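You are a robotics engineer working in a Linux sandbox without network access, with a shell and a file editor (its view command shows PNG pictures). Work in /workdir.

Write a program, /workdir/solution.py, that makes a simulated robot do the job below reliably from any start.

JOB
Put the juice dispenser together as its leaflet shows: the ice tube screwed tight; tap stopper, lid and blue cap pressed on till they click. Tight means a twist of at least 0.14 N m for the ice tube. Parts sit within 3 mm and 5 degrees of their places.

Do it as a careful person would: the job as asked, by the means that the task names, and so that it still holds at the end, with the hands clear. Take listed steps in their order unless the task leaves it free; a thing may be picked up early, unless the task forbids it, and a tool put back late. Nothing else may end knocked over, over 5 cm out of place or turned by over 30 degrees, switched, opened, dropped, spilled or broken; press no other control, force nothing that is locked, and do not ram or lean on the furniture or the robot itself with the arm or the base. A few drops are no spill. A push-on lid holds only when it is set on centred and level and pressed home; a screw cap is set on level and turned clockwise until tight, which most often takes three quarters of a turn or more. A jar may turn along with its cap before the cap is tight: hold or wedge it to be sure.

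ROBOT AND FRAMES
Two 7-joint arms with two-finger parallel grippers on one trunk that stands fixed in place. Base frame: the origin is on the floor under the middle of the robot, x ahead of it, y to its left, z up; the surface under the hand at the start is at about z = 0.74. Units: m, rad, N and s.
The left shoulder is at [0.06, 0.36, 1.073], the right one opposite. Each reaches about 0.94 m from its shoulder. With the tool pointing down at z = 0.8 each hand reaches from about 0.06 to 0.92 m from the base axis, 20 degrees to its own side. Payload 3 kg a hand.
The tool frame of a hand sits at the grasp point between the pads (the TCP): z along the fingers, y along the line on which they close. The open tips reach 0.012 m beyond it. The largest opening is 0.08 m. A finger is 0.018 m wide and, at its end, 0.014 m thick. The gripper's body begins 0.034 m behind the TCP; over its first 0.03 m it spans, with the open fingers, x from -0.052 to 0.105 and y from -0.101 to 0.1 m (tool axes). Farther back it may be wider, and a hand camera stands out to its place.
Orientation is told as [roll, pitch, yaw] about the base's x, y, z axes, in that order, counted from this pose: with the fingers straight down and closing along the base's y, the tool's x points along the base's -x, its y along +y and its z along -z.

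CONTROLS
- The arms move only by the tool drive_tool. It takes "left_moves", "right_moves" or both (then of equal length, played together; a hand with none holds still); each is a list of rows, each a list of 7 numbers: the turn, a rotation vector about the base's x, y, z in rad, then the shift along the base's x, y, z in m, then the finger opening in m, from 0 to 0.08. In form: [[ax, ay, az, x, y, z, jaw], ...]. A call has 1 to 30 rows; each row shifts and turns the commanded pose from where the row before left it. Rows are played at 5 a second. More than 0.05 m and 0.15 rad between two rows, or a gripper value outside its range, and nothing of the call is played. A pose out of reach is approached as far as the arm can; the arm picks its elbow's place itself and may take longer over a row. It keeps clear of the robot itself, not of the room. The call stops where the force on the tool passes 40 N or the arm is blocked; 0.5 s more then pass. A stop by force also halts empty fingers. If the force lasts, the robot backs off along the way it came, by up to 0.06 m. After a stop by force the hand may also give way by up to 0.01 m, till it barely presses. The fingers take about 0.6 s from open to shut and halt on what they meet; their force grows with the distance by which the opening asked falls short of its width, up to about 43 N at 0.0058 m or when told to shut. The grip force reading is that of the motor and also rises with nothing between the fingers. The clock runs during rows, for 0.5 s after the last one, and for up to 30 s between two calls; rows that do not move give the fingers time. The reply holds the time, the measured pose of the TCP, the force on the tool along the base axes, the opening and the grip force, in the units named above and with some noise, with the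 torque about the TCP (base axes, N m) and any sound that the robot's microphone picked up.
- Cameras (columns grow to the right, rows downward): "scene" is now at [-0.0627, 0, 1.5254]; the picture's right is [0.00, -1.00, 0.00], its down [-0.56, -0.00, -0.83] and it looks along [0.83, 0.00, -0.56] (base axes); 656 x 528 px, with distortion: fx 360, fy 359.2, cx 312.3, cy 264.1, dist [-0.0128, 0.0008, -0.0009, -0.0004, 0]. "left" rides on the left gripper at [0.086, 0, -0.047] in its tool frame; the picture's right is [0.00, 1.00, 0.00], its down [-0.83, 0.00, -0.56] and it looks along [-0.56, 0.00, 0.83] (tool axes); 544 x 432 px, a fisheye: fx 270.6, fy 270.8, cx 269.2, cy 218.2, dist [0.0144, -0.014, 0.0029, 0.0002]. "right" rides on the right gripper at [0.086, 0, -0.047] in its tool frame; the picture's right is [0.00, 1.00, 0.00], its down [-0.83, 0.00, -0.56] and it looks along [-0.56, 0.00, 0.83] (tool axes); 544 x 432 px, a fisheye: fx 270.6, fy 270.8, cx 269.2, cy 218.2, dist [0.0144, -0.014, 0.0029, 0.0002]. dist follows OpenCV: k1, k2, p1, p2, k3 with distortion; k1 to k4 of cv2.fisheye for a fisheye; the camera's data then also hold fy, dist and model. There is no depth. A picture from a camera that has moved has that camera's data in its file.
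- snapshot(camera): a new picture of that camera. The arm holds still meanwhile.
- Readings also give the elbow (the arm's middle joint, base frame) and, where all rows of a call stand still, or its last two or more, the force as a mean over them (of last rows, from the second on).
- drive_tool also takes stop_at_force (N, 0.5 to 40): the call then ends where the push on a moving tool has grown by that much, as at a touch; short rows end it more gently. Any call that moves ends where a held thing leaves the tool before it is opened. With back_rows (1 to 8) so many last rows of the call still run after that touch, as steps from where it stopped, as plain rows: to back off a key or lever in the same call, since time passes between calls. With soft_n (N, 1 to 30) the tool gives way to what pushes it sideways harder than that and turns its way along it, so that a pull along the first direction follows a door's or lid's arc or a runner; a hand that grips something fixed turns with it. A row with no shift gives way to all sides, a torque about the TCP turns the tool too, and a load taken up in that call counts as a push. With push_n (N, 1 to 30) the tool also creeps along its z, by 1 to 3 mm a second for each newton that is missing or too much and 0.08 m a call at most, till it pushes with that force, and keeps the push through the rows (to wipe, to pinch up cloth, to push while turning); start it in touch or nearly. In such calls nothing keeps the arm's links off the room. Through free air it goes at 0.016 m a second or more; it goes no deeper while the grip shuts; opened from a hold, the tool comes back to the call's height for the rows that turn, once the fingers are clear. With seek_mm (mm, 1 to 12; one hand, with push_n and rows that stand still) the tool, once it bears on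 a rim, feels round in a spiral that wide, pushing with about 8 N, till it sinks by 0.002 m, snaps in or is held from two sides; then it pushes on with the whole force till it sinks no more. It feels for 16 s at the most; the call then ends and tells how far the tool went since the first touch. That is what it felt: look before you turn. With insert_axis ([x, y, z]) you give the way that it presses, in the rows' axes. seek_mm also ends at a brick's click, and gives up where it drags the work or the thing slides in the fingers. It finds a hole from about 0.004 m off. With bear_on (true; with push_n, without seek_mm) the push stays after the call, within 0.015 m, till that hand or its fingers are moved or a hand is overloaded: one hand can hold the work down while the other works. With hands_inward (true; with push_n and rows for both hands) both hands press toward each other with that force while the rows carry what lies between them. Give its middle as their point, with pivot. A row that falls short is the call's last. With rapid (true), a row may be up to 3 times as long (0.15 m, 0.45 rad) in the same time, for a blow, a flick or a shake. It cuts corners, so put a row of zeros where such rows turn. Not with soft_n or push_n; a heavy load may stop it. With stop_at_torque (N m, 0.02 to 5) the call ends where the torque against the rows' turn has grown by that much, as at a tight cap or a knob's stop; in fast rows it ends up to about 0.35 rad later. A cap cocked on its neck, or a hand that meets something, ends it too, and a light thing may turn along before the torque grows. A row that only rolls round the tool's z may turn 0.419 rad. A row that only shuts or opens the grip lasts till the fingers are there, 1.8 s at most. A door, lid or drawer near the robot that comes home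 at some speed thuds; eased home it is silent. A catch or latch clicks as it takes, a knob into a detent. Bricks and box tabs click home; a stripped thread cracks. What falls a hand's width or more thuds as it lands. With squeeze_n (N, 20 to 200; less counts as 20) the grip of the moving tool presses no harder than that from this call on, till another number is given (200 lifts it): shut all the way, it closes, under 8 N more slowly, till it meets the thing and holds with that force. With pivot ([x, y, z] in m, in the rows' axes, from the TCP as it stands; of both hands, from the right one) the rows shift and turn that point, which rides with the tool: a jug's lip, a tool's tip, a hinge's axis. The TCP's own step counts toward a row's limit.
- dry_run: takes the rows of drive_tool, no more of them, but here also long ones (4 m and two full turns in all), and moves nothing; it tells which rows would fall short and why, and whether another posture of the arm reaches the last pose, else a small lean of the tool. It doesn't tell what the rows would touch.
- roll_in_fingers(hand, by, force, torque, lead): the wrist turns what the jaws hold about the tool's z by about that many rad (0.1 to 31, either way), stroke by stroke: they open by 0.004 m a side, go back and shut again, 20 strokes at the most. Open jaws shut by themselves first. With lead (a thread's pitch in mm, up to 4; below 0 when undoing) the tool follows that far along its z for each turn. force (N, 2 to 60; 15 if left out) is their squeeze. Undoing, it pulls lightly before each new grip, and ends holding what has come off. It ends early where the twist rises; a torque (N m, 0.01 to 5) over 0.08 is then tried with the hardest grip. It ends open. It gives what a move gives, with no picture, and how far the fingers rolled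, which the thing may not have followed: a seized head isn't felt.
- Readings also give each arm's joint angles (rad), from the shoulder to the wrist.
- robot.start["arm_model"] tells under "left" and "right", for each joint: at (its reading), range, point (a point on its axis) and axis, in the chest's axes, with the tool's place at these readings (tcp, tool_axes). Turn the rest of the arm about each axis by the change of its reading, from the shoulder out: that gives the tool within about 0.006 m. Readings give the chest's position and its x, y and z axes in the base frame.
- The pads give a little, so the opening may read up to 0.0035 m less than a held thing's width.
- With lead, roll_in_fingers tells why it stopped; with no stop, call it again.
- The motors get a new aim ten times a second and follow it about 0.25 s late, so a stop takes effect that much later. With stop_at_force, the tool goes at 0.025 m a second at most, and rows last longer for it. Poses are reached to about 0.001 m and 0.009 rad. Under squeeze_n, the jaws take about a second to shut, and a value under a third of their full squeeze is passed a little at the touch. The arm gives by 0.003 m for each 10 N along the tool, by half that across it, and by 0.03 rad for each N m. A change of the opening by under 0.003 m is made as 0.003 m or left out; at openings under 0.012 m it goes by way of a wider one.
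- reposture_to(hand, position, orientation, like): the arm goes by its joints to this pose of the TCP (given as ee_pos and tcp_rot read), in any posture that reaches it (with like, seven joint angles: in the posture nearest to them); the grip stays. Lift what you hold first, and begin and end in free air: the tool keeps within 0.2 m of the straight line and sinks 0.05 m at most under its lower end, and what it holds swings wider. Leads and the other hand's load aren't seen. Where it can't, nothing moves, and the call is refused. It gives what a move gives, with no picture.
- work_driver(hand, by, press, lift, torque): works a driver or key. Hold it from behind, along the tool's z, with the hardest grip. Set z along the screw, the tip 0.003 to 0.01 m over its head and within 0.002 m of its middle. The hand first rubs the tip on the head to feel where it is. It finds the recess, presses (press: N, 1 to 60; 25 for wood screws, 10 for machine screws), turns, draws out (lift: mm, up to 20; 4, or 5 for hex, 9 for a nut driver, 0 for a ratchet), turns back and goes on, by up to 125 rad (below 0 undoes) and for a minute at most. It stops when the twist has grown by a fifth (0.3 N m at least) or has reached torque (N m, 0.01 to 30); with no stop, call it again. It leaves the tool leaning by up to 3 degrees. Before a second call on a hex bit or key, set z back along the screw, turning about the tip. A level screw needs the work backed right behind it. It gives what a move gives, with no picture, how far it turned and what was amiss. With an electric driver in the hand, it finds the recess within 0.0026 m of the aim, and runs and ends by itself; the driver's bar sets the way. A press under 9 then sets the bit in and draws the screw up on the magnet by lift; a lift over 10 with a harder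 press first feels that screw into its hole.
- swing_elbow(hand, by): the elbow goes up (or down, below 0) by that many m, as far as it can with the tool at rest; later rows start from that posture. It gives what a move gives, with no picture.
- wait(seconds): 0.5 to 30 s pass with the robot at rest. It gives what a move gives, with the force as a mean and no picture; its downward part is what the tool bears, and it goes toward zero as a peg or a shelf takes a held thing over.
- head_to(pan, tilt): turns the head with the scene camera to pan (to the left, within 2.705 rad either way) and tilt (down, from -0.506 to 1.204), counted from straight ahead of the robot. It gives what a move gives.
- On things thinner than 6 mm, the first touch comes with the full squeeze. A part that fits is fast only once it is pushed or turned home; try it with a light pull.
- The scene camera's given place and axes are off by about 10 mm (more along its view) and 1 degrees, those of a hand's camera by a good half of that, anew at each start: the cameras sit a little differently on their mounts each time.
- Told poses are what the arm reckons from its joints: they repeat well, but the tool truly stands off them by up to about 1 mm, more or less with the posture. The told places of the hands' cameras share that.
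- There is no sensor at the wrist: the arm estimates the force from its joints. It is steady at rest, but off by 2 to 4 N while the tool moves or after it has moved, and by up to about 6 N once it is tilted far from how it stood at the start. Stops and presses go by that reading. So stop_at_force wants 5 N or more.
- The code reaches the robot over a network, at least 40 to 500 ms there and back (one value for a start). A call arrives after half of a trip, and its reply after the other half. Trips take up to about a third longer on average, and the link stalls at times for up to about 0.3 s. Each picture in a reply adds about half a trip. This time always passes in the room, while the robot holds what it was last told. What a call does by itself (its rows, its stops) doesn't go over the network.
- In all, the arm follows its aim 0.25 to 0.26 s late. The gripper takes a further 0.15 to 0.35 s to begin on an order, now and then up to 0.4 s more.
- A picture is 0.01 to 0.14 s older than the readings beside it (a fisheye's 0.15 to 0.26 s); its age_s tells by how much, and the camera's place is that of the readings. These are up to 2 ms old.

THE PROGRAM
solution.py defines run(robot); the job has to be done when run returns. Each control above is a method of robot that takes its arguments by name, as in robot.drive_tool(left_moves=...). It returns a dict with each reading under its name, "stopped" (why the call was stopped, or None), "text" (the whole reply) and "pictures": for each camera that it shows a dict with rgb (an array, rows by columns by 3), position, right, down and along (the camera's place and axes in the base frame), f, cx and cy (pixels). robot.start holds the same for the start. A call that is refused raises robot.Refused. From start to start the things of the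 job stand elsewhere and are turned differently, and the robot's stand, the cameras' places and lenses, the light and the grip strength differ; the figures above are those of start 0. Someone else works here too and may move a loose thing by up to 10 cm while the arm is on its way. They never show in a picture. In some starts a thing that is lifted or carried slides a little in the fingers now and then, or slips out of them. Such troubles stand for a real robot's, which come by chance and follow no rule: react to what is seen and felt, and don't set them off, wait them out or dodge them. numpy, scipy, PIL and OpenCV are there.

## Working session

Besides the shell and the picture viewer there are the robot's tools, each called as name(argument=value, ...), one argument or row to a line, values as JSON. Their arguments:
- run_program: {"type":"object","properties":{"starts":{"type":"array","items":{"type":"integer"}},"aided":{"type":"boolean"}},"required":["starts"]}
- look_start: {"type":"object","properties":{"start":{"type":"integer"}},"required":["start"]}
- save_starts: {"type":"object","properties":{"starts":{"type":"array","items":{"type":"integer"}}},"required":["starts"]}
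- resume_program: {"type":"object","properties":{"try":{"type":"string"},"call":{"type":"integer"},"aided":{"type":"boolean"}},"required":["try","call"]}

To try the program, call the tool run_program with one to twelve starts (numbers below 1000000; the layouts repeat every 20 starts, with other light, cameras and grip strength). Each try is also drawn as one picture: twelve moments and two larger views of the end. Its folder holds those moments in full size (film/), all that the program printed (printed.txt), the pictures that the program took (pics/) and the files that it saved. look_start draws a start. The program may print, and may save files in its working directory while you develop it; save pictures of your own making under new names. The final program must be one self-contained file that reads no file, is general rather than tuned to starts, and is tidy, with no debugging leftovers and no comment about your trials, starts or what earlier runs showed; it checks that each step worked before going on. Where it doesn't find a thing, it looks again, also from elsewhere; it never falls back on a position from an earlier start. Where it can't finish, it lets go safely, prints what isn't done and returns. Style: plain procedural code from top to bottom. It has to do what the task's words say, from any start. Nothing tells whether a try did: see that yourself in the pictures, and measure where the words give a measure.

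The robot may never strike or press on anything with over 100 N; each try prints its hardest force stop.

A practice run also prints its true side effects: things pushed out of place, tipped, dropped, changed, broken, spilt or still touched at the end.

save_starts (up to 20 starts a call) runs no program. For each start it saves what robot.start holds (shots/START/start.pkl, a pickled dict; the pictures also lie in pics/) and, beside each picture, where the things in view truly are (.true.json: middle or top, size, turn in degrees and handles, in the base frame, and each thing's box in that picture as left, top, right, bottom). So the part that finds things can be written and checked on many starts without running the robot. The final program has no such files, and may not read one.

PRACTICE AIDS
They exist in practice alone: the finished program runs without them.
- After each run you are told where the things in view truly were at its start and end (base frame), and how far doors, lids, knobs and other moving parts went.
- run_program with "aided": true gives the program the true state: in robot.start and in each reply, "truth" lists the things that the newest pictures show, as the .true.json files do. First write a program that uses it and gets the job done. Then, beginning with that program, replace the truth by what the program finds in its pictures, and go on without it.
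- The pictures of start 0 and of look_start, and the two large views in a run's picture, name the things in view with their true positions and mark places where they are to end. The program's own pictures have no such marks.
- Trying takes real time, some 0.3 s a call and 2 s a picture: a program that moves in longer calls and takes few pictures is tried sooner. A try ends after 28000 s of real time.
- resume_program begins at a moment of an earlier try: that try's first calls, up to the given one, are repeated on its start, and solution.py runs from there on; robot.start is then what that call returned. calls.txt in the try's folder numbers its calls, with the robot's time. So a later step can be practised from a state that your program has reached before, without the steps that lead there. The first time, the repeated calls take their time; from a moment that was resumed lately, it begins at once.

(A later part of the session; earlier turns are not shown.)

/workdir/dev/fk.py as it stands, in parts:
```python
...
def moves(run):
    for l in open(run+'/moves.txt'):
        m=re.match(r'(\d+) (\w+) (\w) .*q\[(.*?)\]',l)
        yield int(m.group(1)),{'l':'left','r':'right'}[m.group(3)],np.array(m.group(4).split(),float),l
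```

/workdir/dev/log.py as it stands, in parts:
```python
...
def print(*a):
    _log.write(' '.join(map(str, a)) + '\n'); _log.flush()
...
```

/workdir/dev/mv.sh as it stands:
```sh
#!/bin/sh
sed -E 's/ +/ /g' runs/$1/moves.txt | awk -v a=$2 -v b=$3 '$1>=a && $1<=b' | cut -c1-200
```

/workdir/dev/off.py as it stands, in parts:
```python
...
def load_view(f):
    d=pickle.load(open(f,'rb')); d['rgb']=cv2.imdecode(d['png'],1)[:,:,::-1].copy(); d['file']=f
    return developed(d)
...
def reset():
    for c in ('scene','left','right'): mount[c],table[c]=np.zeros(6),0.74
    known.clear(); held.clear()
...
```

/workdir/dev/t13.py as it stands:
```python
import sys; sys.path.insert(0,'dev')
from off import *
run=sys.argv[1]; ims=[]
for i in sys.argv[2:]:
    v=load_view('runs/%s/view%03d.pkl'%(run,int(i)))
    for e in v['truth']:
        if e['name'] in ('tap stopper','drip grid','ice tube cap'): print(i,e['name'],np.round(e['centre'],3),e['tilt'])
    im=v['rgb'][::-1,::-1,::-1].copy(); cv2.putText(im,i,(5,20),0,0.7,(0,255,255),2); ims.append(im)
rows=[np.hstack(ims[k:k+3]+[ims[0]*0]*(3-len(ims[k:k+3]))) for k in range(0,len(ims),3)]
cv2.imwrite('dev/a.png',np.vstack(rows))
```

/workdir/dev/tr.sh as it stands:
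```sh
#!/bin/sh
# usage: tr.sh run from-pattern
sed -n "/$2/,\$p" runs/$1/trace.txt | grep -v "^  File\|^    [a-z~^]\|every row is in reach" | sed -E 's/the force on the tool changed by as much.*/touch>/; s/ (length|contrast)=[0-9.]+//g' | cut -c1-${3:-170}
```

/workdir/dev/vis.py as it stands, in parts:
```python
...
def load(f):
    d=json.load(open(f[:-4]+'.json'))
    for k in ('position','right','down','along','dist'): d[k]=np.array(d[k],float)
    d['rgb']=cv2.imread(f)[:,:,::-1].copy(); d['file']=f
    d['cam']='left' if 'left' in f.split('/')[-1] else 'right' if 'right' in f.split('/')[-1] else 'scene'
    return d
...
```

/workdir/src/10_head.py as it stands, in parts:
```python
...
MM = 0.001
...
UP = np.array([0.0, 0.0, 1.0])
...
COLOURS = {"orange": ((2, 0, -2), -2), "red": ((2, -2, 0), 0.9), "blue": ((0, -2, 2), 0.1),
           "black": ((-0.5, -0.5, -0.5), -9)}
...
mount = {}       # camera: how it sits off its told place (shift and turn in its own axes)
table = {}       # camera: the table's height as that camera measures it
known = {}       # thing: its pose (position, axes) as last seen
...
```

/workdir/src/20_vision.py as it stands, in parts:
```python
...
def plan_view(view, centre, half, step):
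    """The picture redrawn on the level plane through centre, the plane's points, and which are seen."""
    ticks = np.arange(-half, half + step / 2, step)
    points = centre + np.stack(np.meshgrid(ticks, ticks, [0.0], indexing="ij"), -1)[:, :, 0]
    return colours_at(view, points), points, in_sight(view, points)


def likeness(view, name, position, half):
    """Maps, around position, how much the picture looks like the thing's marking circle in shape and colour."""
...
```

```bash
cd /workdir; sh dev/tr.sh 030_start36 "= cup" 190 | grep -v "is_there" | head -90; sh dev/mv.sh 030_start36 0 60 | cut -c1-170
```

```text
  ===== cup 
  ===== grid 
  ===== tank 
  ===== stopper 
[view 0 right t=516 call 8]
[view 1 right t=520 call 11]
[view 2 right t=541 call 14]
[view 3 right t=545 call 17]
  resting stopper ERR(-0.6 -0.4 1.7) tilt 90.2/90 share=0.75 lean=90.23
    <call 20 drive_tool t=570.9: stopped in row 13 (right hand): touch>
[view 4 right t=581 call 27]
[view 5 right t=585 call 30]
[view 6 right t=606 call 33]
[view 7 right t=611 call 37]
  resting stopper ERR(-1.1 0.3 6.4) tilt 64.2/90 share=0.63 lean=64.24
  grasp  how=(-8.5 62.0 15.0) room=6.53 reach=-104.97
[view 8 right t=632 call 42]
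[view 9 right t=636 call 46]
[view 10 right t=640 call 49]
[view 11 right t=660 call 52]
[view 12 right t=665 call 55]
[view 13 right t=685 call 58]
[view 14 right t=689 call 61]
[view 15 right t=711 call 65]
[view 16 right t=716 call 69]
  resting stopper ERR(0.5 -0.2 0.4) tilt 88.1/90 share=0.71 lean=88.06
    <call 72 drive_tool t=741.5: stopped in row 4 (right hand): the arm was blocked (forearm on something outside); the commanded pose is now the measured one>
Trouble: the right hand was stopped: stopped in row 4 (right hand): the arm was blocked (forearm on something outside); the commanded pose is now the measured one
[view 17 right t=753 call 80]
[view 18 right t=757 call 83]
[view 19 right t=780 call 86]
[view 20 right t=785 call 90]
  resting stopper ERR(0.4 0.4 1.4) tilt 90.6/90 share=0.78 lean=90.63
    <call 96 drive_tool t=822.3: stopped in row 12 (right hand): touch>
[view 21 right t=832 call 103]
[view 22 right t=836 call 106]
[view 23 right t=860 call 109]
[view 24 right t=865 call 113]
  resting stopper ERR(0.1 -0.5 0.6) tilt 88.9/90 share=0.74 lean=88.94
  grasp  how=(6.3 75.0 15.0) room=4.62 reach=-96.12
[view 25 right t=889 call 118]
[view 26 right t=894 call 122]
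[view 27 right t=898 call 125]
[view 28 right t=922 call 128]
[view 29 right t=926 call 131]
  resting stopper ERR(0.0 -0.4 -0.1) tilt 89.1/90 share=0.77 lean=89.09
  grasp  how=(9.3 75.0 15.0) room=3.58 reach=-96.11
[view 30 right t=950 call 136]
[view 31 right t=954 call 140]
[view 32 right t=958 call 143]
[view 33 right t=983 call 146]
[view 34 right t=988 call 150]
  resting stopper ERR(0.0 -0.4 1.5) tilt 88.9/90 share=0.77 lean=88.87
  grasp  how=(9.3 75.0 15.0) room=4.77 reach=-97.80
[view 35 right t=1013 call 155]
[view 36 right t=1018 call 159]
[view 37 right t=1022 call 162]
[view 38 right t=1047 call 165]
[view 39 right t=1052 call 169]
  resting stopper ERR(0.3 -0.5 -0.1) tilt 89.4/90 share=0.75 lean=89.43
  grasp  how=(6.3 75.0 15.0) room=4.72 reach=-91.38
[view 40 right t=1075 call 174]
[view 41 right t=1080 call 178]
[view 42 right t=1084 call 181]
[view 43 right t=1108 call 184]
[view 44 right t=1113 call 188]
  resting stopper ERR(0.2 -0.4 0.2) tilt 88.6/90 share=0.75 lean=88.60
  grasp  how=(6.3 75.0 15.0) room=4.80 reach=-95.46
[view 45 right t=1137 call 193]
[view 46 right t=1141 call 197]
[view 47 right t=1145 call 200]
[view 48 right t=1168 call 203]
[view 49 right t=1173 call 206]
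  resting stopper ERR(-0.1 -0.5 0.1) tilt 89.8/90 share=0.77 lean=89.76
  grasp  how=(6.3 75.0 15.0) room=4.49 reach=-92.18
[view 50 right t=1196 call 211]
[view 51 right t=1201 call 215]
[view 52 right t=1205 call 218]
[view 53 right t=1229 call 221]
[view 54 right t=1233 call 224]
  resting stopper ERR(0.1 -0.1 0.1) tilt 88.8/90 share=0.77 lean=88.81
  grasp  how=(9.3 75.0 15.0) room=4.29 reach=-96.27
[view 55 right t=1257 call 229]
[view 56 right t=1261 call 233]
[view 57 right t=1265 call 236]
[view 58 right t=1288 call 239]
[view 59 right t=1293 call 243]
  resting stopper ERR(0.1 -0.2 1.2) tilt 88.6/90 share=0.77 lean=88.61
  grasp  how=(9.3 75.0 15.0) room=4.48 reach=-99.39
[view 60 right t=1316 call 248]
1 drive r t=500.9 (400.6 -378.7 1099.9) rot(0.0 0.3 -0.2) open 45.7 grip 0 F(0.6 -1.6 -1.7) M[0.23 0.07 0.1 ] q[-0.5 -0.73 0.38 2.61 0.26 1.24 -0.29] {}
2 drive r t=503.6 (533.2 -189.3 811.9) rot(0.2 -0.1 64.9) open 0.0 grip 12 F(1.6 -0.5 -1.0) M[0.07 0.09 0.15] q[-0.23 0.42 0.52 2.36 -0.48 0.46 -0.45] {}
3 drive r t=508.8 (533.0 -189.2 759.5) rot(0.1 -0.2 64.8) open 0.0 grip 11 F(2.4 -2.2 0.1) M[0.17 0.24 0.15] q[-0.13 0.56 0.39 2.31 -0.6 0.36 -0.36] {'stop_at_force': 5}
4 drive r t=509.8 (532.5 -189.2 818.9) rot(0.1 -0.2 64.8) open 0.0 grip 11 F(-0.1 -1.6 -1.5) M[0.12 0.07 0.09] q[-0.24 0.4 0.53 2.37 -0.45 0.46 -0.46] {}
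5 drive r t=511.6 (532.1 -189.5 1050.4) rot(0.1 -0.3 64.9) open 0.0 grip 11 F(1.3 -0.8 -1.4) M[-0.03 0.14 0. ] q[-0.38 -0.15 0.7 2.26 0.12 1. -0.88] {}
6 drive r t=514.9 (498.9 -198.0 1050.3) rot(-0.2 15.0 -10.0) open 0.0 grip 11 F(1.3 -3.1 -0.4) M[ 0.49 0.17 -0.02] q[-0.53 -0.12 0.82 2.18 0.2 1.29 0.36] {}
9 drive r t=519.0 (490.5 -239.5 1050.2) rot(-0.1 4.8 60.1) open 0.0 grip 11 F(0.1 0.3 -1.4) M[0.01 0. 0. ] q[-0.39 -0.31 0.65 2.38 0.14 1.07 -0.89] {}
12 drive r t=540.0 (639.6 -53.0 861.2) rot(-0.3 15.5 -10.5) open 0.0 grip 12 F(-1.1 -2.9 -0.3) M[ 0.33 -0.21 -0.07] q[ 0. 0.79 0.56 1.56 -0.25 1.12 0.78] {}
15 drive r t=544.1 (623.1 -46.2 872.6) rot(0.3 4.8 60.3) open 0.0 grip 11 F(0.9 -1.0 -1.5) M[ 0.13 0.14 -0.01] q[-0.1 0.72 0.71 1.74 -0.59 0.98 -0.18] {}
18 drive r t=564.0 (399.6 -380.4 1100.2) rot(0.0 0.0 0.0) open 0.0 grip 11 F(1.4 -0.8 -1.9) M[ 0.22 0.28 -0.02] q[-0.61 -0.77 0.47 2.62 0.34 1.26 -0.37] {}
19 drive r t=567.7 (629.8 -56.4 813.6) rot(-0.1 0.3 -1.9) open 0.0 grip 11 F(0.3 -1.0 -0.5) M[ 0.14 0.09 -0.01] q[-0.11 0.8 0.66 1.79 -0.66 0.79 0.92] {}
20 drive r t=570.9 (629.8 -55.1 783.3) rot(-0.1 -0.1 -1.9) open 0.0 grip 12 F(-0.2 -0.4 -1.2) M[0.01 0.04 0.02] q[-0.09 0.86 0.63 1.77 -0.72 0.75 0.95] {'stop_at_force': 
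21 drive r t=573.9 (617.9 -7.6 783.3) rot(-0.2 -0.3 -1.9) open 0.0 grip 11 F(2.0 -4.4 5.2) M[0.29 0.14 0.08] q[ 0.01 0.89 0.62 1.71 -0.71 0.78 1.01] {'push_n': 6}
22 drive r t=575.7 (616.5 -6.2 838.8) rot(-0.1 -0.1 -1.9) open 0.0 grip 11 F(-0.8 -2.8 -2.5) M[ 0.36 -0.09 -0.04] q[-0.03 0.78 0.67 1.74 -0.63 0.84 0.98] {}
23 drive r t=576.5 (617.9 -7.8 843.4) rot(-0.1 -0.1 -1.8) open 0.0 grip 11 F(-0.3 -2.2 -2.9) M[ 0.18 0. -0.02] q[-0.03 0.78 0.68 1.74 -0.63 0.85 0.97] {}
24 drive r t=578.1 (618.2 -8.0 1050.4) rot(-0.1 -0.1 -1.9) open 0.0 grip 11 F(1.5 -1.4 -1.6) M[ 0.18 0.2 -0.02] q[-0.14 0.5 0.86 1.62 -0.4 1.2 0.84] {}
25 drive r t=579.5 (590.1 -44.9 1050.1) rot(0.2 14.5 -10.1) open 0.0 grip 11 F(-0.2 -0.5 -0.5) M[0.14 0.12 0.07] q[-0.24 0.49 0.88 1.63 -0.19 1.37 0.85] {}
28 drive r t=583.6 (581.2 -87.0 1049.3) rot(-0.2 5.1 60.3) open 0.0 grip 11 F(1.4 0.7 -0.6) M[-0.01 0.26 -0.05] q[-0.52 0.39 1.14 1.86 -0.42 1.23 -0.28] {}
31 drive r t=604.6 (624.1 -13.2 841.9) rot(0.0 15.3 -10.2) open 0.0 grip 11 F(0.1 -1.9 -1.7) M[ 0.27 0.15 -0.05] q[-0.03 0.89 0.68 1.53 -0.38 1.11 0.9 ] {}
34 drive r t=606.9 (623.6 -13.1 901.0) rot(0.1 15.2 -10.0) open 0.0 grip 11 F(0.2 -2.3 -1.9) M[ 0.32 0.08 -0.07] q[-0.06 0.8 0.74 1.53 -0.36 1.2 0.9 ] {}
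35 drive r t=609.7 (608.5 -7.0 963.2) rot(-0.1 5.0 60.0) open 0.0 grip 11 F(0.0 -0.4 -1.9) M[-0.02 0.04 -0.07] q[-0.19 0.7 0.96 1.66 -0.64 1.21 -0.09] {}
39 drive r t=629.2 (617.3 -5.3 944.2) rot(-5.3 1.9 -5.7) open 46.4 grip 0 F(0.2 -0.8 -2.8) M[0. 0.1 0.07] q[-0.02 0.65 0.74 1.64 -0.52 1.14 0.98] {}
40 drive r t=630.6 (617.3 -3.1 839.3) rot(-5.3 2.2 -5.5) open 46.4 grip 0 F(-0.4 -2.0 -1.7) M[ 0.11 -0.01 0.01] q[ 0.03 0.82 0.66 1.65 -0.62 0.99 1.03] {}
43 drive r t=633.7 (616.9 -3.6 1050.4) rot(-5.2 2.2 -5.0) open 46.4 grip 0 F(-0.4 -1.3 -1.9) M[0.13 0. 0.03] q[-0.03 0.55 0.79 1.51 -0.43 1.35 0.9 ] {}
44 drive r t=634.9 (577.2 -5.9 1050.4) rot(-0.1 15.1 -10.4) open 46.4 grip 0 F(0.8 -1.6 -1.8) M[ 0.26 0.17 -0.01] q[-0.14 0.52 0.85 1.58 -0.19 1.39 0.91] {}
47 drive r t=639.0 (568.3 -49.2 1049.1) rot(0.0 5.1 60.4) open 46.4 grip 0 F(-0.4 -0.2 -1.8) M[0.02 0.14 0.01] q[-0.41 0.41 1.11 1.83 -0.42 1.24 -0.22] {}
50 drive r t=659.4 (582.4 1.4 1049.6) rot(-0.1 15.1 -55.3) open 46.4 grip 0 F(-0.4 -0.8 -0.8) M[ 0.1 -0.1 0.08] q[-0.16 0.4 0.8 1.75 -0.02 1.12 1.57] {}
53 drive r t=663.5 (546.9 -19.9 1050.0) rot(0.0 4.6 15.0) open 46.4 grip 0 F(1.3 -1.9 -2.0) M[ 0.31 0.28 -0.05] q[-0.28 0.33 0.98 1.84 -0.26 1.2 0.52] {}
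56 drive r t=683.6 (470.4 124.6 1050.2) rot(0.0 15.1 -9.9) open 46.4 grip 0 F(-0.3 -1.8 -2.3) M[ 0.25 0.05 -0.11] q[ 0.07 0.54 0.92 1.6 -0.19 1.32 1.17] {}
59 drive r t=687.8 (462.9 82.8 1050.3) rot(0.0 5.1 60.1) open 46.4 grip 0 F(0.9 -1.5 -3.3) M[ 0.2 0.22 -0.07] q[-0.16 0.47 1.16 1.8 -0.45 1.27 0.09] {}
```

View /workdir/runs/030_start36/film.png

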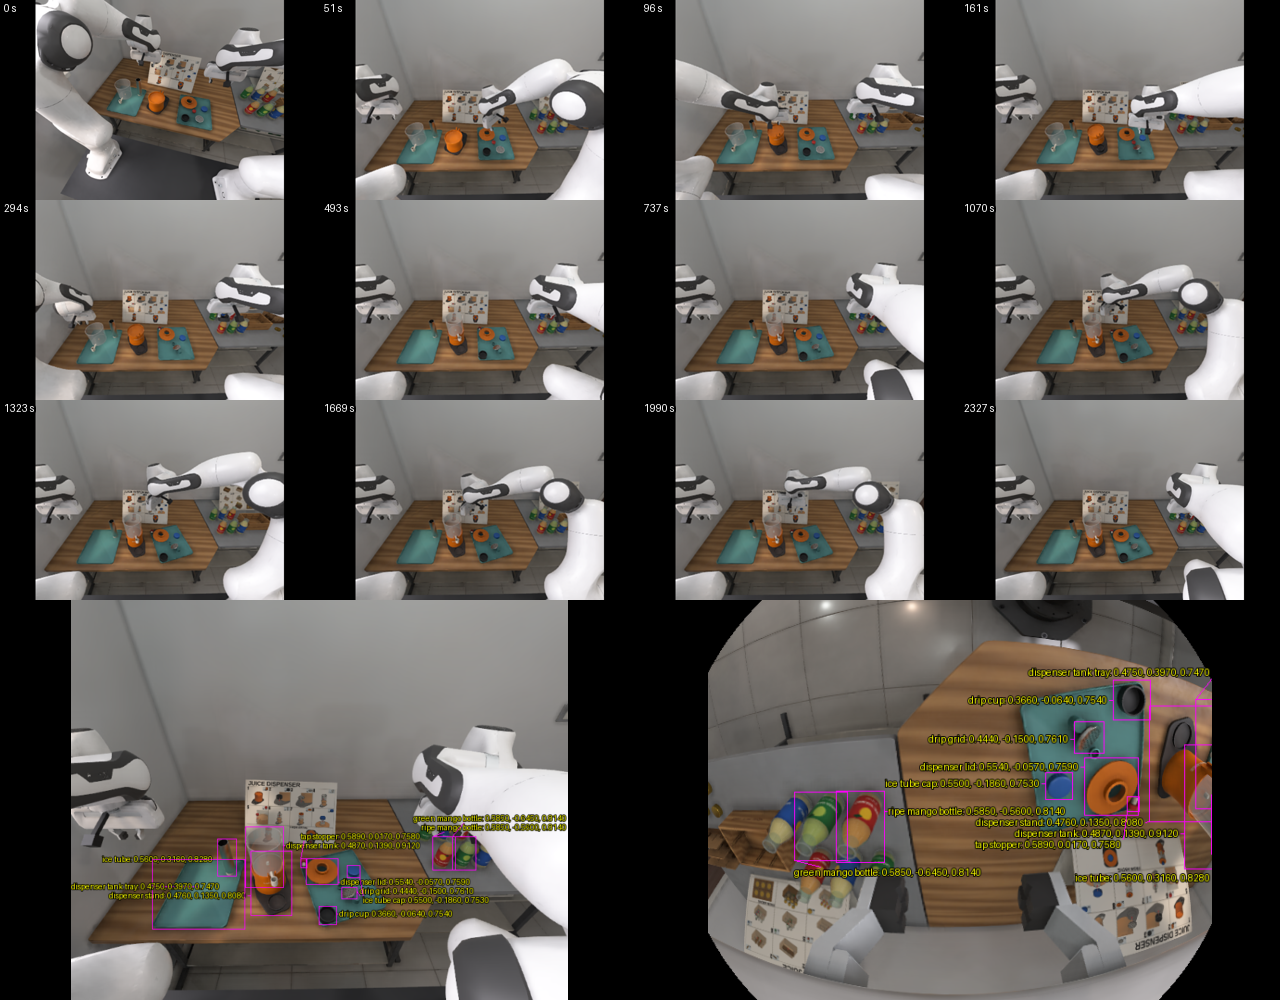

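```bash
cd /workdir && cat > dev/t16.py <<'E'
import sys,pickle,glob,numpy as np
run=sys.argv[1]; last={}
for f in sorted(glob.glob(f'runs/{run}/view*.pkl')):
    d=pickle.load(open(f,'rb'))
    for e in d['truth']:
        s=(np.array(e['centre']),e['yaw'],e['tilt']); o=last.get(e['name'])
        if (o is None and '-a' in sys.argv) or o is not None and (np.linalg.norm(o[0]-s[0])>0.0025 or abs(o[2]-s[2])>3 or abs(o[1]-s[1])>3): print(f[-7:-4],e['name'],s)
        if o is None or np.linalg.norm(o[0]-s[0])>0.0025 or abs(o[2]-s[2])>3 or abs(o[1]-s[1])>3: last[e['name']]=s
E
python3 dev/t16.py 030_start36 -a | head -50; python3 dev/t13.py 030_start36 2 6 8 15 24 25 >/dev/null
```

```text
000 dispenser stand (array([0.492, 0.122, 0.808]), -67.0, 0)
000 drip cup (array([ 0.383, -0.061,  0.754]), -144.0, 0)
000 drip grid (array([ 0.434, -0.165,  0.761]), -85.0, 35)
000 dispenser tank (array([0.502, 0.127, 0.912]), -67.0, 0)
000 tap stopper (array([ 0.62 , -0.05 ,  0.758]), 80.0, 90)
000 ice tube (array([0.56 , 0.316, 0.828]), -90.0, 0)
000 dispenser lid (array([ 0.566, -0.106,  0.759]), -89.0, 0)
000 ice tube cap (array([ 0.527, -0.228,  0.753]), -90.0, 0)
000 dispenser parts tray (array([ 0.496, -0.153,  0.754]), -90.0, 0)
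000 dispenser tank tray (array([0.475, 0.397, 0.747]), -90.0, 0)
000 ripe mango bottle (array([ 0.585, -0.56 ,  0.814]), -40.0, 0)
002 dispenser leaflet (array([0.801, 0.078, 0.873]), -95.0, 0)
004 drip cup (array([ 0.375, -0.063,  0.754]), -135.0, 0)
004 drip grid (array([ 0.441, -0.158,  0.761]), -77.0, 35)
004 tap stopper (array([ 0.606, -0.01 ,  0.758]), -99.0, 90)
004 dispenser lid (array([ 0.562, -0.079,  0.759]), -80.0, 0)
004 ice tube cap (array([ 0.542, -0.207,  0.753]), -81.0, 0)
004 dispenser parts tray (array([ 0.501, -0.137,  0.754]), -81.0, 0)
021 dispenser stand (array([0.476, 0.135, 0.808]), -69.0, 0)
021 drip cup (array([ 0.366, -0.064,  0.754]), -128.0, 0)
021 drip grid (array([ 0.444, -0.15 ,  0.761]), -70.0, 35)
021 dispenser tank (array([0.487, 0.139, 0.912]), -69.0, 0)
021 tap stopper (array([0.589, 0.017, 0.758]), -92.0, 90)
021 dispenser lid (array([ 0.554, -0.057,  0.759]), -73.0, 0)
021 ice tube cap (array([ 0.55 , -0.186,  0.753]), -74.0, 0)
021 dispenser parts tray (array([ 0.5  , -0.121,  0.754]), -74.0, 0)
```

View /workdir/dev/a.png

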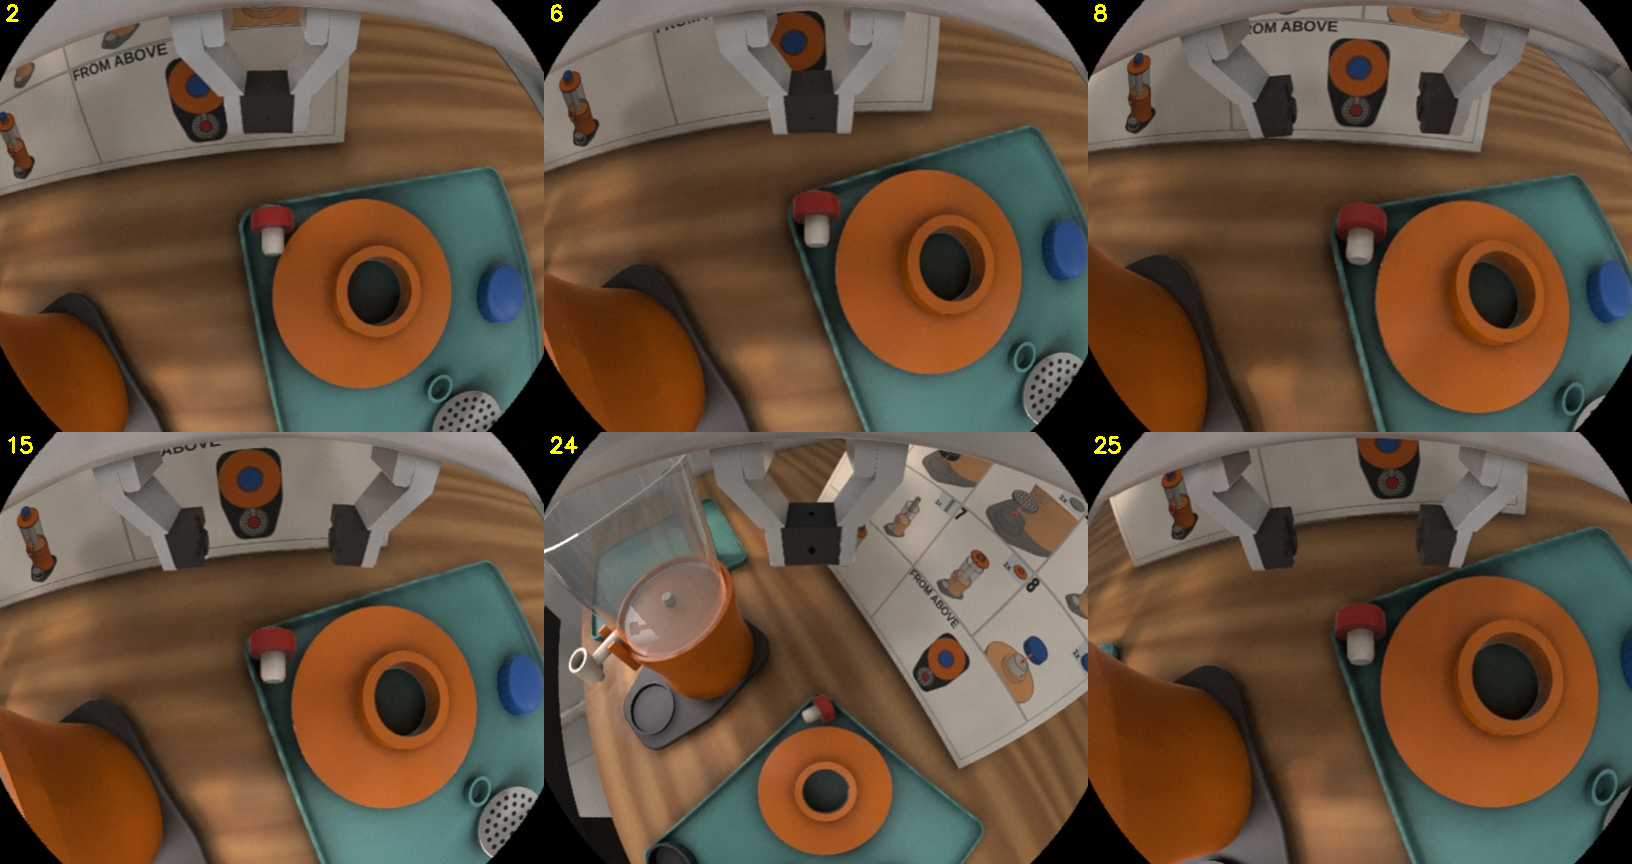

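```bash
cd /workdir && grep -A4 "^\[view 8 \|^\[view 25 \|^\[view 30 " runs/030_start36/trace.txt | cut -c1-170; sh dev/mv.sh 030_start36 66 78 | cut -c1-170; cat dev/t12.py; cat dev/fk.py
```

```text
[view 8 right t=632 call 42]
  is_there stopper ERR(-0.6 -0.2 5.9) tilt 64.2/90 share=0.48 length=277.85 contrast=0.86
[view 9 right t=636 call 46]
[view 10 right t=640 call 49]
[view 11 right t=660 call 52]
--
[view 25 right t=889 call 118]
  is_there stopper ERR(-0.3 -0.8 0.9) tilt 88.9/90 share=0.67 length=289.80 contrast=0.02
[view 26 right t=894 call 122]
[view 27 right t=898 call 125]
  is_there stopper ERR(-0.1 -0.3 1.6) tilt 82.8/90 share=0.75 length=217.47 contrast=0.37
--
[view 30 right t=950 call 136]
  is_there stopper ERR(-0.7 -0.6 0.6) tilt 89.1/90 share=0.66 length=289.16 contrast=-0.01
[view 31 right t=954 call 140]
[view 32 right t=958 call 143]
  is_there stopper ERR(0.4 -0.0 1.7) tilt 79.9/90 share=0.77 length=218.43 contrast=0.48
66 drive r t=712.1 (625.7 -14.3 874.2) rot(0.3 14.8 -10.0) open 46.4 grip 0 F(0.6 -1.3 -2.1) M[0.11 0.18 0.01] q[-0.05 0.84 0.72 1.54 -0.37 1.14 0.9 ] {}
67 drive r t=714.9 (609.0 -6.5 967.0) rot(0.0 5.1 60.5) open 46.4 grip 0 F(1.2 -0.8 -2.2) M[0.07 0.23 0.03] q[-0.18 0.69 0.95 1.65 -0.63 1.22 -0.11] {}
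70 drive r t=736.6 (399.7 -379.7 1099.8) rot(-0.2 0.0 -0.1) open 46.4 grip 0 F(0.7 -0.4 -2.3) M[0.02 0.24 0.06] q[-0.74 -0.82 0.57 2.61 0.42 1.29 -0.44] {}
71 drive r t=739.9 (617.7 -9.5 949.5) rot(0.2 0.0 17.4) open 0.0 grip 4 F(0.8 -1.8 -3.5) M[ 0.19 0.12 -0.03] q[-1.8 -0.69 2.21 1.72 0.63 1.06 -0.12] {}
72 drive r t=741.5 (619.1 -8.1 824.0) rot(0.4 0.2 16.8) open 0.0 grip 4 F(1.6 -2.2 -2.1) M[0.2 0.17 0.05] q[-1.91 -0.87 2.37 1.72 0.78 0.88 -0.18] {}
74 drive r t=744.3 (619.0 -8.3 824.0) rot(0.4 0.2 16.8) open 32.0 grip 0 F(1.6 -2.0 -1.9) M[0.16 0.19 0.06] q[-1.91 -0.87 2.37 1.72 0.78 0.88 -0.18] {}
75 drive r t=745.3 (618.6 -8.6 904.0) rot(0.4 0.1 16.9) open 32.0 grip 0 F(0.5 -1.0 -2.3) M[ 0.13 0.05 -0.04] q[-1.84 -0.75 2.26 1.73 0.69 1. -0.14] {}
76 drive r t=746.1 (618.6 -8.9 933.9) rot(0.4 0.2 16.8) open 32.0 grip 0 F(0.4 -0.2 -0.1) M[0.06 0.15 0.11] q[-1.83 -0.7 2.24 1.73 0.64 1.04 -0.11] {}
77 drive r t=749.2 (399.7 -378.8 1099.8) rot(0.0 0.3 0.2) open 32.0 grip 0 F(0.3 -1.0 0.3) M[ 0.1 0.13 -0.08] q[-0.72 -0.81 0.56 2.6 0.41 1.29 -0.44] {}
78 drive r t=752.0 (576.7 -6.2 1050.7) rot(-0.2 14.8 -10.1) open 32.0 grip 0 F(-1.3 -2.5 -2.6) M[ 0.34 -0.02 -0.08] q[-1.78 -0.63 2.07 1.54 0.66 1.55 0.38] {}
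# forearm clearance along the recorded moves of good runs
import sys; sys.path.insert(0,'dev')
import off,re
from off import *
import fk as F
for run in sorted(glob.glob('runs/023*')):
    vs=[pickle.load(open(f,'rb')) for f in sorted(glob.glob(run+'/view*.pkl'))]
    out=[]
    for c,h,q,l in F.moves(run):
        t=float(re.search(r't=([\d.]+)',l).group(1)); v=[x for x in vs if x['clock']<=t]
        if not v or len(v[-1]['known'])<9: continue
        reset(); known.update(v[-1]['known'])
        for g in newheld(v[-1]['held']).values(): known.pop(g['name'],None)
        p,r=[np.array(x.split(),float) for x in re.findall(r'\((.*?)\)',l)[:2]]
        A=Rotation.from_euler('xyz',r,degrees=True).as_matrix()@FINGERS_DOWN
        keep=off.arm_balls
        off.arm_balls=lambda *a: tuple(x[-5:] for x in keep(*a))
        out.append((round(clearance(h,p*MM,A,0.05)/MM),c,h[0])); off.arm_balls=keep
    print(run,sorted(out)[:4])
import pickle, glob, re, numpy as np
from scipy.spatial.transform import Rotation as R
S=pickle.load(open(sorted(glob.glob('shots/*/start.pkl'))[0],'rb'))
M=S['arm_model']; CH=np.array(S['chest position'])
def fk(hand,q):
    m=M[hand]
    rot,off=np.eye(3),np.zeros(3); pts=[]
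    for p,ax,at,a in zip(np.array(m['point']),np.array(m['axis']),m['at'],q):
        pts.append(off+rot@p)
        r=R.from_rotvec(ax*(a-at)).as_matrix()
        off=off+rot@(p-r@p); rot=rot@r
    pts.append(off+rot@np.array(m['tcp']))
    return np.array(pts)+CH
def moves(run):
    for l in open(run+'/moves.txt'):
        m=re.match(r'(\d+) (\w+) (\w) .*q\[(.*?)\]',l)
        yield int(m.group(1)),{'l':'left','r':'right'}[m.group(3)],np.array(m.group(4).split(),float),l
```

```bash
cd /workdir && cat > dev/t17.py <<'E'
import sys,glob; sys.path.insert(0,'dev')
import numpy as np, fk as F
for run in sorted(sum([glob.glob('runs/%s*'%a) for a in sys.argv[1:]],[])):
    out={'left':[],'right':[]}
    for c,h,q,l in F.moves(run):
        P=F.fk(h,q); s,e,w=P[1],P[3],P[5]
        d=(w-s)[:2]; d/=np.linalg.norm(d); off=np.cross(d,(e-s)[:2])*(1 if h=='right' else -1)
        out[h].append((round(off*1000),c,round(P[-1][2]*1000)))
    print(run[5:],*[ (h[0],'in',sorted(o)[::-1][:3],'out',sorted(o)[0][0],'med',int(np.median([x[0] for x in o]))) for h,o in out.items() if o])
E
python3 dev/t17.py 023 029 030 2>/dev/null | cut -c1-250
```

```text
023_start11 ('l', 'in', [(179, 65, 979), (176, 66, 981), (120, 225, 1099)], 'out', -57, 'med', -8) ('r', 'in', [(208, 102, 822), (203, 101, 787), (203, 100, 787)], 'out', -275, 'med', 92)
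023_start12 ('l', 'in', [(89, 6, 962), (65, 9, 989), (21, 22, 1018)], 'out', -81, 'med', 0) ('r', 'in', [(202, 88, 824), (201, 85, 821), (200, 86, 785)], 'out', -279, 'med', 55)
023_start13 ('l', 'in', [(28, 6, 958), (25, 185, 904), (25, 184, 904)], 'out', -38, 'med', 1) ('r', 'in', [(180, 56, 838), (177, 59, 802), (175, 91, 852)], 'out', -237, 'med', -30)
023_start14 ('l', 'in', [(224, 50, 980), (204, 7, 961), (203, 10, 990)], 'out', -222, 'med', -3) ('r', 'in', [(213, 108, 856), (210, 114, 823), (209, 111, 821)], 'out', -274, 'med', -28)
023_start15 ('l', 'in', [(57, 7, 959), (41, 10, 989), (17, 111, 866)], 'out', -52, 'med', 3) ('r', 'in', [(209, 81, 858), (203, 87, 821), (203, 84, 821)], 'out', -96, 'med', -42)
023_start16 ('l', 'in', [(60, 7, 961), (47, 26, 1101), (43, 20, 1010)], 'out', -248, 'med', 1) ('r', 'in', [(198, 89, 821), (196, 88, 788), (196, 87, 788)], 'out', -301, 'med', -22)
023_start17 ('l', 'in', [(69, 25, 1103), (43, 19, 1011), (32, 6, 962)], 'out', -57, 'med', 0) ('r', 'in', [(194, 145, 1098), (183, 62, 768), (183, 61, 768)], 'out', -265, 'med', -30)
023_start18 ('l', 'in', [(64, 7, 961), (37, 41, 960), (34, 10, 987)], 'out', -226, 'med', -9) ('r', 'in', [(208, 83, 857), (203, 89, 823), (203, 86, 822)], 'out', -283, 'med', -35)
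023_start19 ('l', 'in', [(38, 201, 898), (38, 200, 898), (38, 183, 898)], 'out', -72, 'med', 2) ('r', 'in', [(181, 86, 786), (177, 87, 785), (175, 85, 824)], 'out', -71, 'med', -9)
023_start2 ('l', 'in', [(174, 111, 1037), (173, 99, 1058), (172, 100, 1039)], 'out', -39, 'med', 34) ('r', 'in', [(278, 40, 838), (274, 43, 801), (273, 46, 804)], 'out', -48, 'med', 50)
023_start21 ('l', 'in', [(55, 26, 1103), (34, 116, 1059), (34, 7, 960)], 'out', -253, 'med', 1) ('r', 'in', [(205, 89, 819), (203, 87, 785), (200, 88, 785)], 'out', -277, 'med', 43)
023_start3 ('l', 'in', [(64, 52, 1099), (56, 25, 1097), (32, 126, 1100)], 'out', -82, 'med', -8) ('r', 'in', [(172, 84, 786), (172, 83, 786), (169, 59, 767)], 'out', -277, 'med', 13)
029_start24 ('l', 'in', [(134, 115, 1055), (133, 116, 1038), (111, 126, 1048)], 'out', -255, 'med', 0) ('r', 'in', [(203, 89, 821), (199, 88, 785), (199, 87, 785)], 'out', -300, 'med', -101)
029_start36 ('l', 'in', [(65, 8, 963), (52, 27, 1100), (48, 161, 1056)], 'out', -249, 'med', 0) ('r', 'in', [(215, 97, 979), (209, 96, 901), (207, 95, 853)], 'out', -279, 'med', 17)
030_start36 ('r', 'in', [(168, 541, 1102), (163, 70, 1099), (159, 77, 1102)], 'out', -225, 'med', -82)
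```

```bash
cd /workdir && grep -h -A2 "repos" runs/02[3-9]*/moves.txt runs/030*/moves.txt | sed -E 's/ +/ /g; s/open.*q\[/q[/; s/\{.*//' | grep -A1 "repos.*\(399\|400\)" | head -40
```

```text
94 repos r t=192.6 (399.5 -379.7 1100.0) rot(0.1 -0.1 0.1) q[-0.09 -0.68 0.03 2.63 0.02 1.2 -0.08] 
96 drive r t=196.9 (360.5 -164.5 856.4) rot(0.0 -33.2 -67.1) q[-0.76 -0.65 1.72 2.73 0.24 0.63 1.85] 
--
130 repos r t=257.2 (400.1 -379.5 1100.4) rot(0.1 0.2 0.1) q[-0.09 -0.68 0.03 2.62 0.02 1.2 -0.08] 
132 drive r t=261.9 (443.5 152.4 854.7) rot(0.0 -33.4 13.0) q[ 0.26 0.66 0.74 2.01 -1.57 0.71 1.89] 
--
80 repos r t=132.7 (400.2 -380.2 1100.4) rot(-0.2 0.2 0.1) q[-0.1 -0.68 0.04 2.62 0.02 1.2 -0.08] 
82 drive r t=136.2 (361.0 -139.3 855.9) rot(0.0 -33.5 -64.2) q[-0.76 -0.67 1.76 2.68 0.24 0.65 1.84] 
--
156 repos r t=244.5 (400.3 -379.3 1099.9) rot(-0.1 0.0 0.1) q[-0.09 -0.68 0.03 2.62 0.02 1.2 -0.07] 
158 drive l t=246.0 (589.6 181.1 1006.9) rot(0.0 -24.8 -71.6) q[ 0.73 0.03 -0.47 2.28 0.61 0.68 -1.44] 
--
124 repos r t=178.1 (399.7 -380.1 1100.7) rot(0.0 -0.1 -0.2) q[-0.36 -0.71 0.26 2.62 0.18 1.22 -0.22] 
126 drive l t=180.8 (580.3 624.1 937.4) rot(-3.0 -0.1 3.5) q[-0.42 0.28 -0.06 2.06 0.09 0.82 -0.48] 
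--
81 repos l t=157.2 (400.0 559.6 1100.4) rot(-0.2 0.1 -0.1) q[-0.18 -0.52 -0.32 2.48 -0.17 1.16 -0.39] 
83 drive r t=160.7 (355.6 14.5 837.2) rot(0.1 -33.2 -18.3) q[-0.83 -0.75 2.02 2.54 0.32 0.27 1.32] 
--
182 repos r t=315.7 (400.5 -379.6 1100.2) rot(0.1 -0.1 0.2) q[-0.09 -0.68 0.03 2.62 0.02 1.2 -0.08] 
184 drive l t=317.6 (554.6 255.0 1006.3) rot(0.1 -25.2 -65.5) q[ 0.6 -0.13 -0.45 2.46 0.55 0.62 -1.42] 
--
57 repos l t=108.3 (400.2 475.6 1100.6) rot(-0.1 -0.1 0.0) q[-0.18 -0.62 -0.13 2.58 -0.08 1.18 -0.26] 
59 drive r t=111.2 (406.6 -90.2 838.3) rot(0.2 -33.1 -32.1) q[-1.05 -0.57 1.94 2.66 -0.24 0.22 1.75] 
--
159 repos r t=258.8 (400.1 -379.8 1100.3) rot(0.1 0.1 0.2) q[-0.09 -0.68 0.03 2.62 0.02 1.2 -0.08] 
161 drive l t=260.4 (579.6 158.9 1005.9) rot(0.1 -25.0 -66.2) q[ 0.52 0.01 -0.19 2.32 0.6 0.59 -1.29] 
--
78 repos r t=136.5 (400.6 -379.8 1100.4) rot(-0.2 0.1 -0.2) q[-0. -0.68 -0.05 2.62 -0.04 1.2 -0.02] 
80 drive r t=140.1 (447.9 80.7 830.6) rot(0.1 -32.9 18.7) q[ 0.1 0.61 0.74 2.17 -1.78 0.56 1.94] 
--
146 repos r t=232.3 (399.7 -380.1 1099.9) rot(-0.1 0.1 0.1) q[ 0. -0.68 -0.05 2.63 -0.04 1.2 -0.03] 
148 drive r t=235.5 (450.1 -107.5 831.0) rot(0.2 -33.3 -47.4) q[-1.3 -0.57 2.08 2.52 -0.23 0.39 1.88] 
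--
171 repos r t=267.1 (399.6 -380.2 1099.7) rot(-0.2 0.3 -0.1) q[-0. -0.68 -0.05 2.62 -0.04 1.2 -0.02] 
173 drive l t=269.1 (584.6 504.2 936.8) rot(-2.8 -0.1 -2.8) q[-0.08 0.18 -0.2 2.21 0.12 0.77 -0.41] 
--
57 repos l t=106.5 (399.6 506.1 1100.2) rot(0.1 -0.2 -0.2) q[-0.04 -0.61 -0.32 2.55 -0.2 1.18 -0.24] 
59 drive r t=109.4 (401.3 -11.1 838.2) rot(0.0 -33.3 -14.6) q[-1. -0.71 2.06 2.56 0.28 0.14 1.19] 
--
157 repos r t=246.4 (400.6 -379.4 1099.9) rot(-0.3 -0.1 0.0) q[-0.09 -0.68 0.03 2.62 0.01 1.2 -0.07] 
```

```bash
cd /workdir && cat dev/t10.py | head -40; cat > dev/t18.py <<'E'
import sys; sys.path.insert(0,'dev')
from off import *
ims=[]
for run,i in (('030_start36',25),('030_start36',30),('030_start36',8),('029_start36',43),('030_start36',24)):
    v=load_view(f'runs/{run}/view{i:03d}.pkl'); reset(); mount.update(v['mount']); table.update(v['table']); known.update(v['known'])
    pose=known['stopper']; axis=pose[1][:,2]
    for w in ((2,-2,0),(2,-3,1)):
      COLOURS['red']=(w,0.9)
      print(run,i,w,[round(float(likeness(v,'stopper',pose[0]+28*MM*(axis*f-UP),1)[1].max()),2) for f in (0.5,0.8)])
    im,pts,seen=plan_view(v,pose[0]+14*MM*axis,0.03,MM)
    tone=2*np.log(im); ims.append(cv2.resize(np.uint8(np.hstack([((im/16)**2)[...,::-1],np.dstack([(tone@(2,-2,0))*50]*3),np.dstack([(tone@(2,-3,1))*50]*3),np.dstack([seen*255]*3)]).clip(0,255)),None,fx=3,fy=3,interpolation=0))
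cv2.imwrite('dev/a.png',np.vstack(ims))
E
python3 dev/t18.py
```

```text
import sys; sys.path.insert(0,'dev')
import off
from off import *
from collections import defaultdict
S=defaultdict(list); last={}
off.trace=lambda tag,n,p,**k: last.update(k)
for run in sorted(glob.glob('runs/023*')):
    for f in sorted(glob.glob(run+'/view*.pkl'))[11:]:
        v=load_view(f); reset(); mount.update(v['mount']); known.update(v['known'])
        if v['camera']!='right': continue
        h=[g['name'] for g in newheld(v['held']).values()]
        for e in v['truth']:
            name=[n for n in ('grid','stopper','lid','cap') if TN[n]==e['name']]
            if not name or e['tilt'] or name[0] in h: continue
            name=name[0]; p=true_pose(v['truth'],name); d=np.linalg.norm(p[0]-eye_of(v)[0])
            if d>0.3 or support([v],name,p,1.5)[0]<0.55: continue
            last.clear(); ok=is_there([v],name,p)
            S[name].append(last['contrast'])
            if last['contrast']<0.5: print(f,name,p[0].round(3),{k:round(float(x),2) for k,x in last.items()})
for run,idx in (('026_start4',range(29,35)),('026_start16',range(26,32))):
    for i in idx:
        v=load_view(f'runs/{run}/view{i:03d}.pkl'); reset(); mount.update(v['mount'])
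        for e in v['truth']:
            if e['name']==TN['grid']: is_there([v],'grid',(np.array(e['centre'])+[0,0,0.0055],turned([np.pi,0,0]))); S['flipped'].append(last['contrast'])
for k,a in S.items(): print(k,len(a),np.percentile(a,[0,2,10,50,98,100]).round(2))
030_start36 25 (2, -2, 0) [0.01, 0.82]
030_start36 25 (2, -3, 1) [0.07, 0.77]
030_start36 30 (2, -2, 0) [0.0, 0.76]
030_start36 30 (2, -3, 1) [0.07, 0.71]
030_start36 8 (2, -2, 0) [0.28, 0.98]
030_start36 8 (2, -3, 1) [0.3, 0.89]
029_start36 43 (2, -2, 0) [0.09, 0.87]
029_start36 43 (2, -3, 1) [0.08, 0.82]
030_start36 24 (2, -2, 0) [0.19, 0.91]
030_start36 24 (2, -3, 1) [0.23, 0.83]
```

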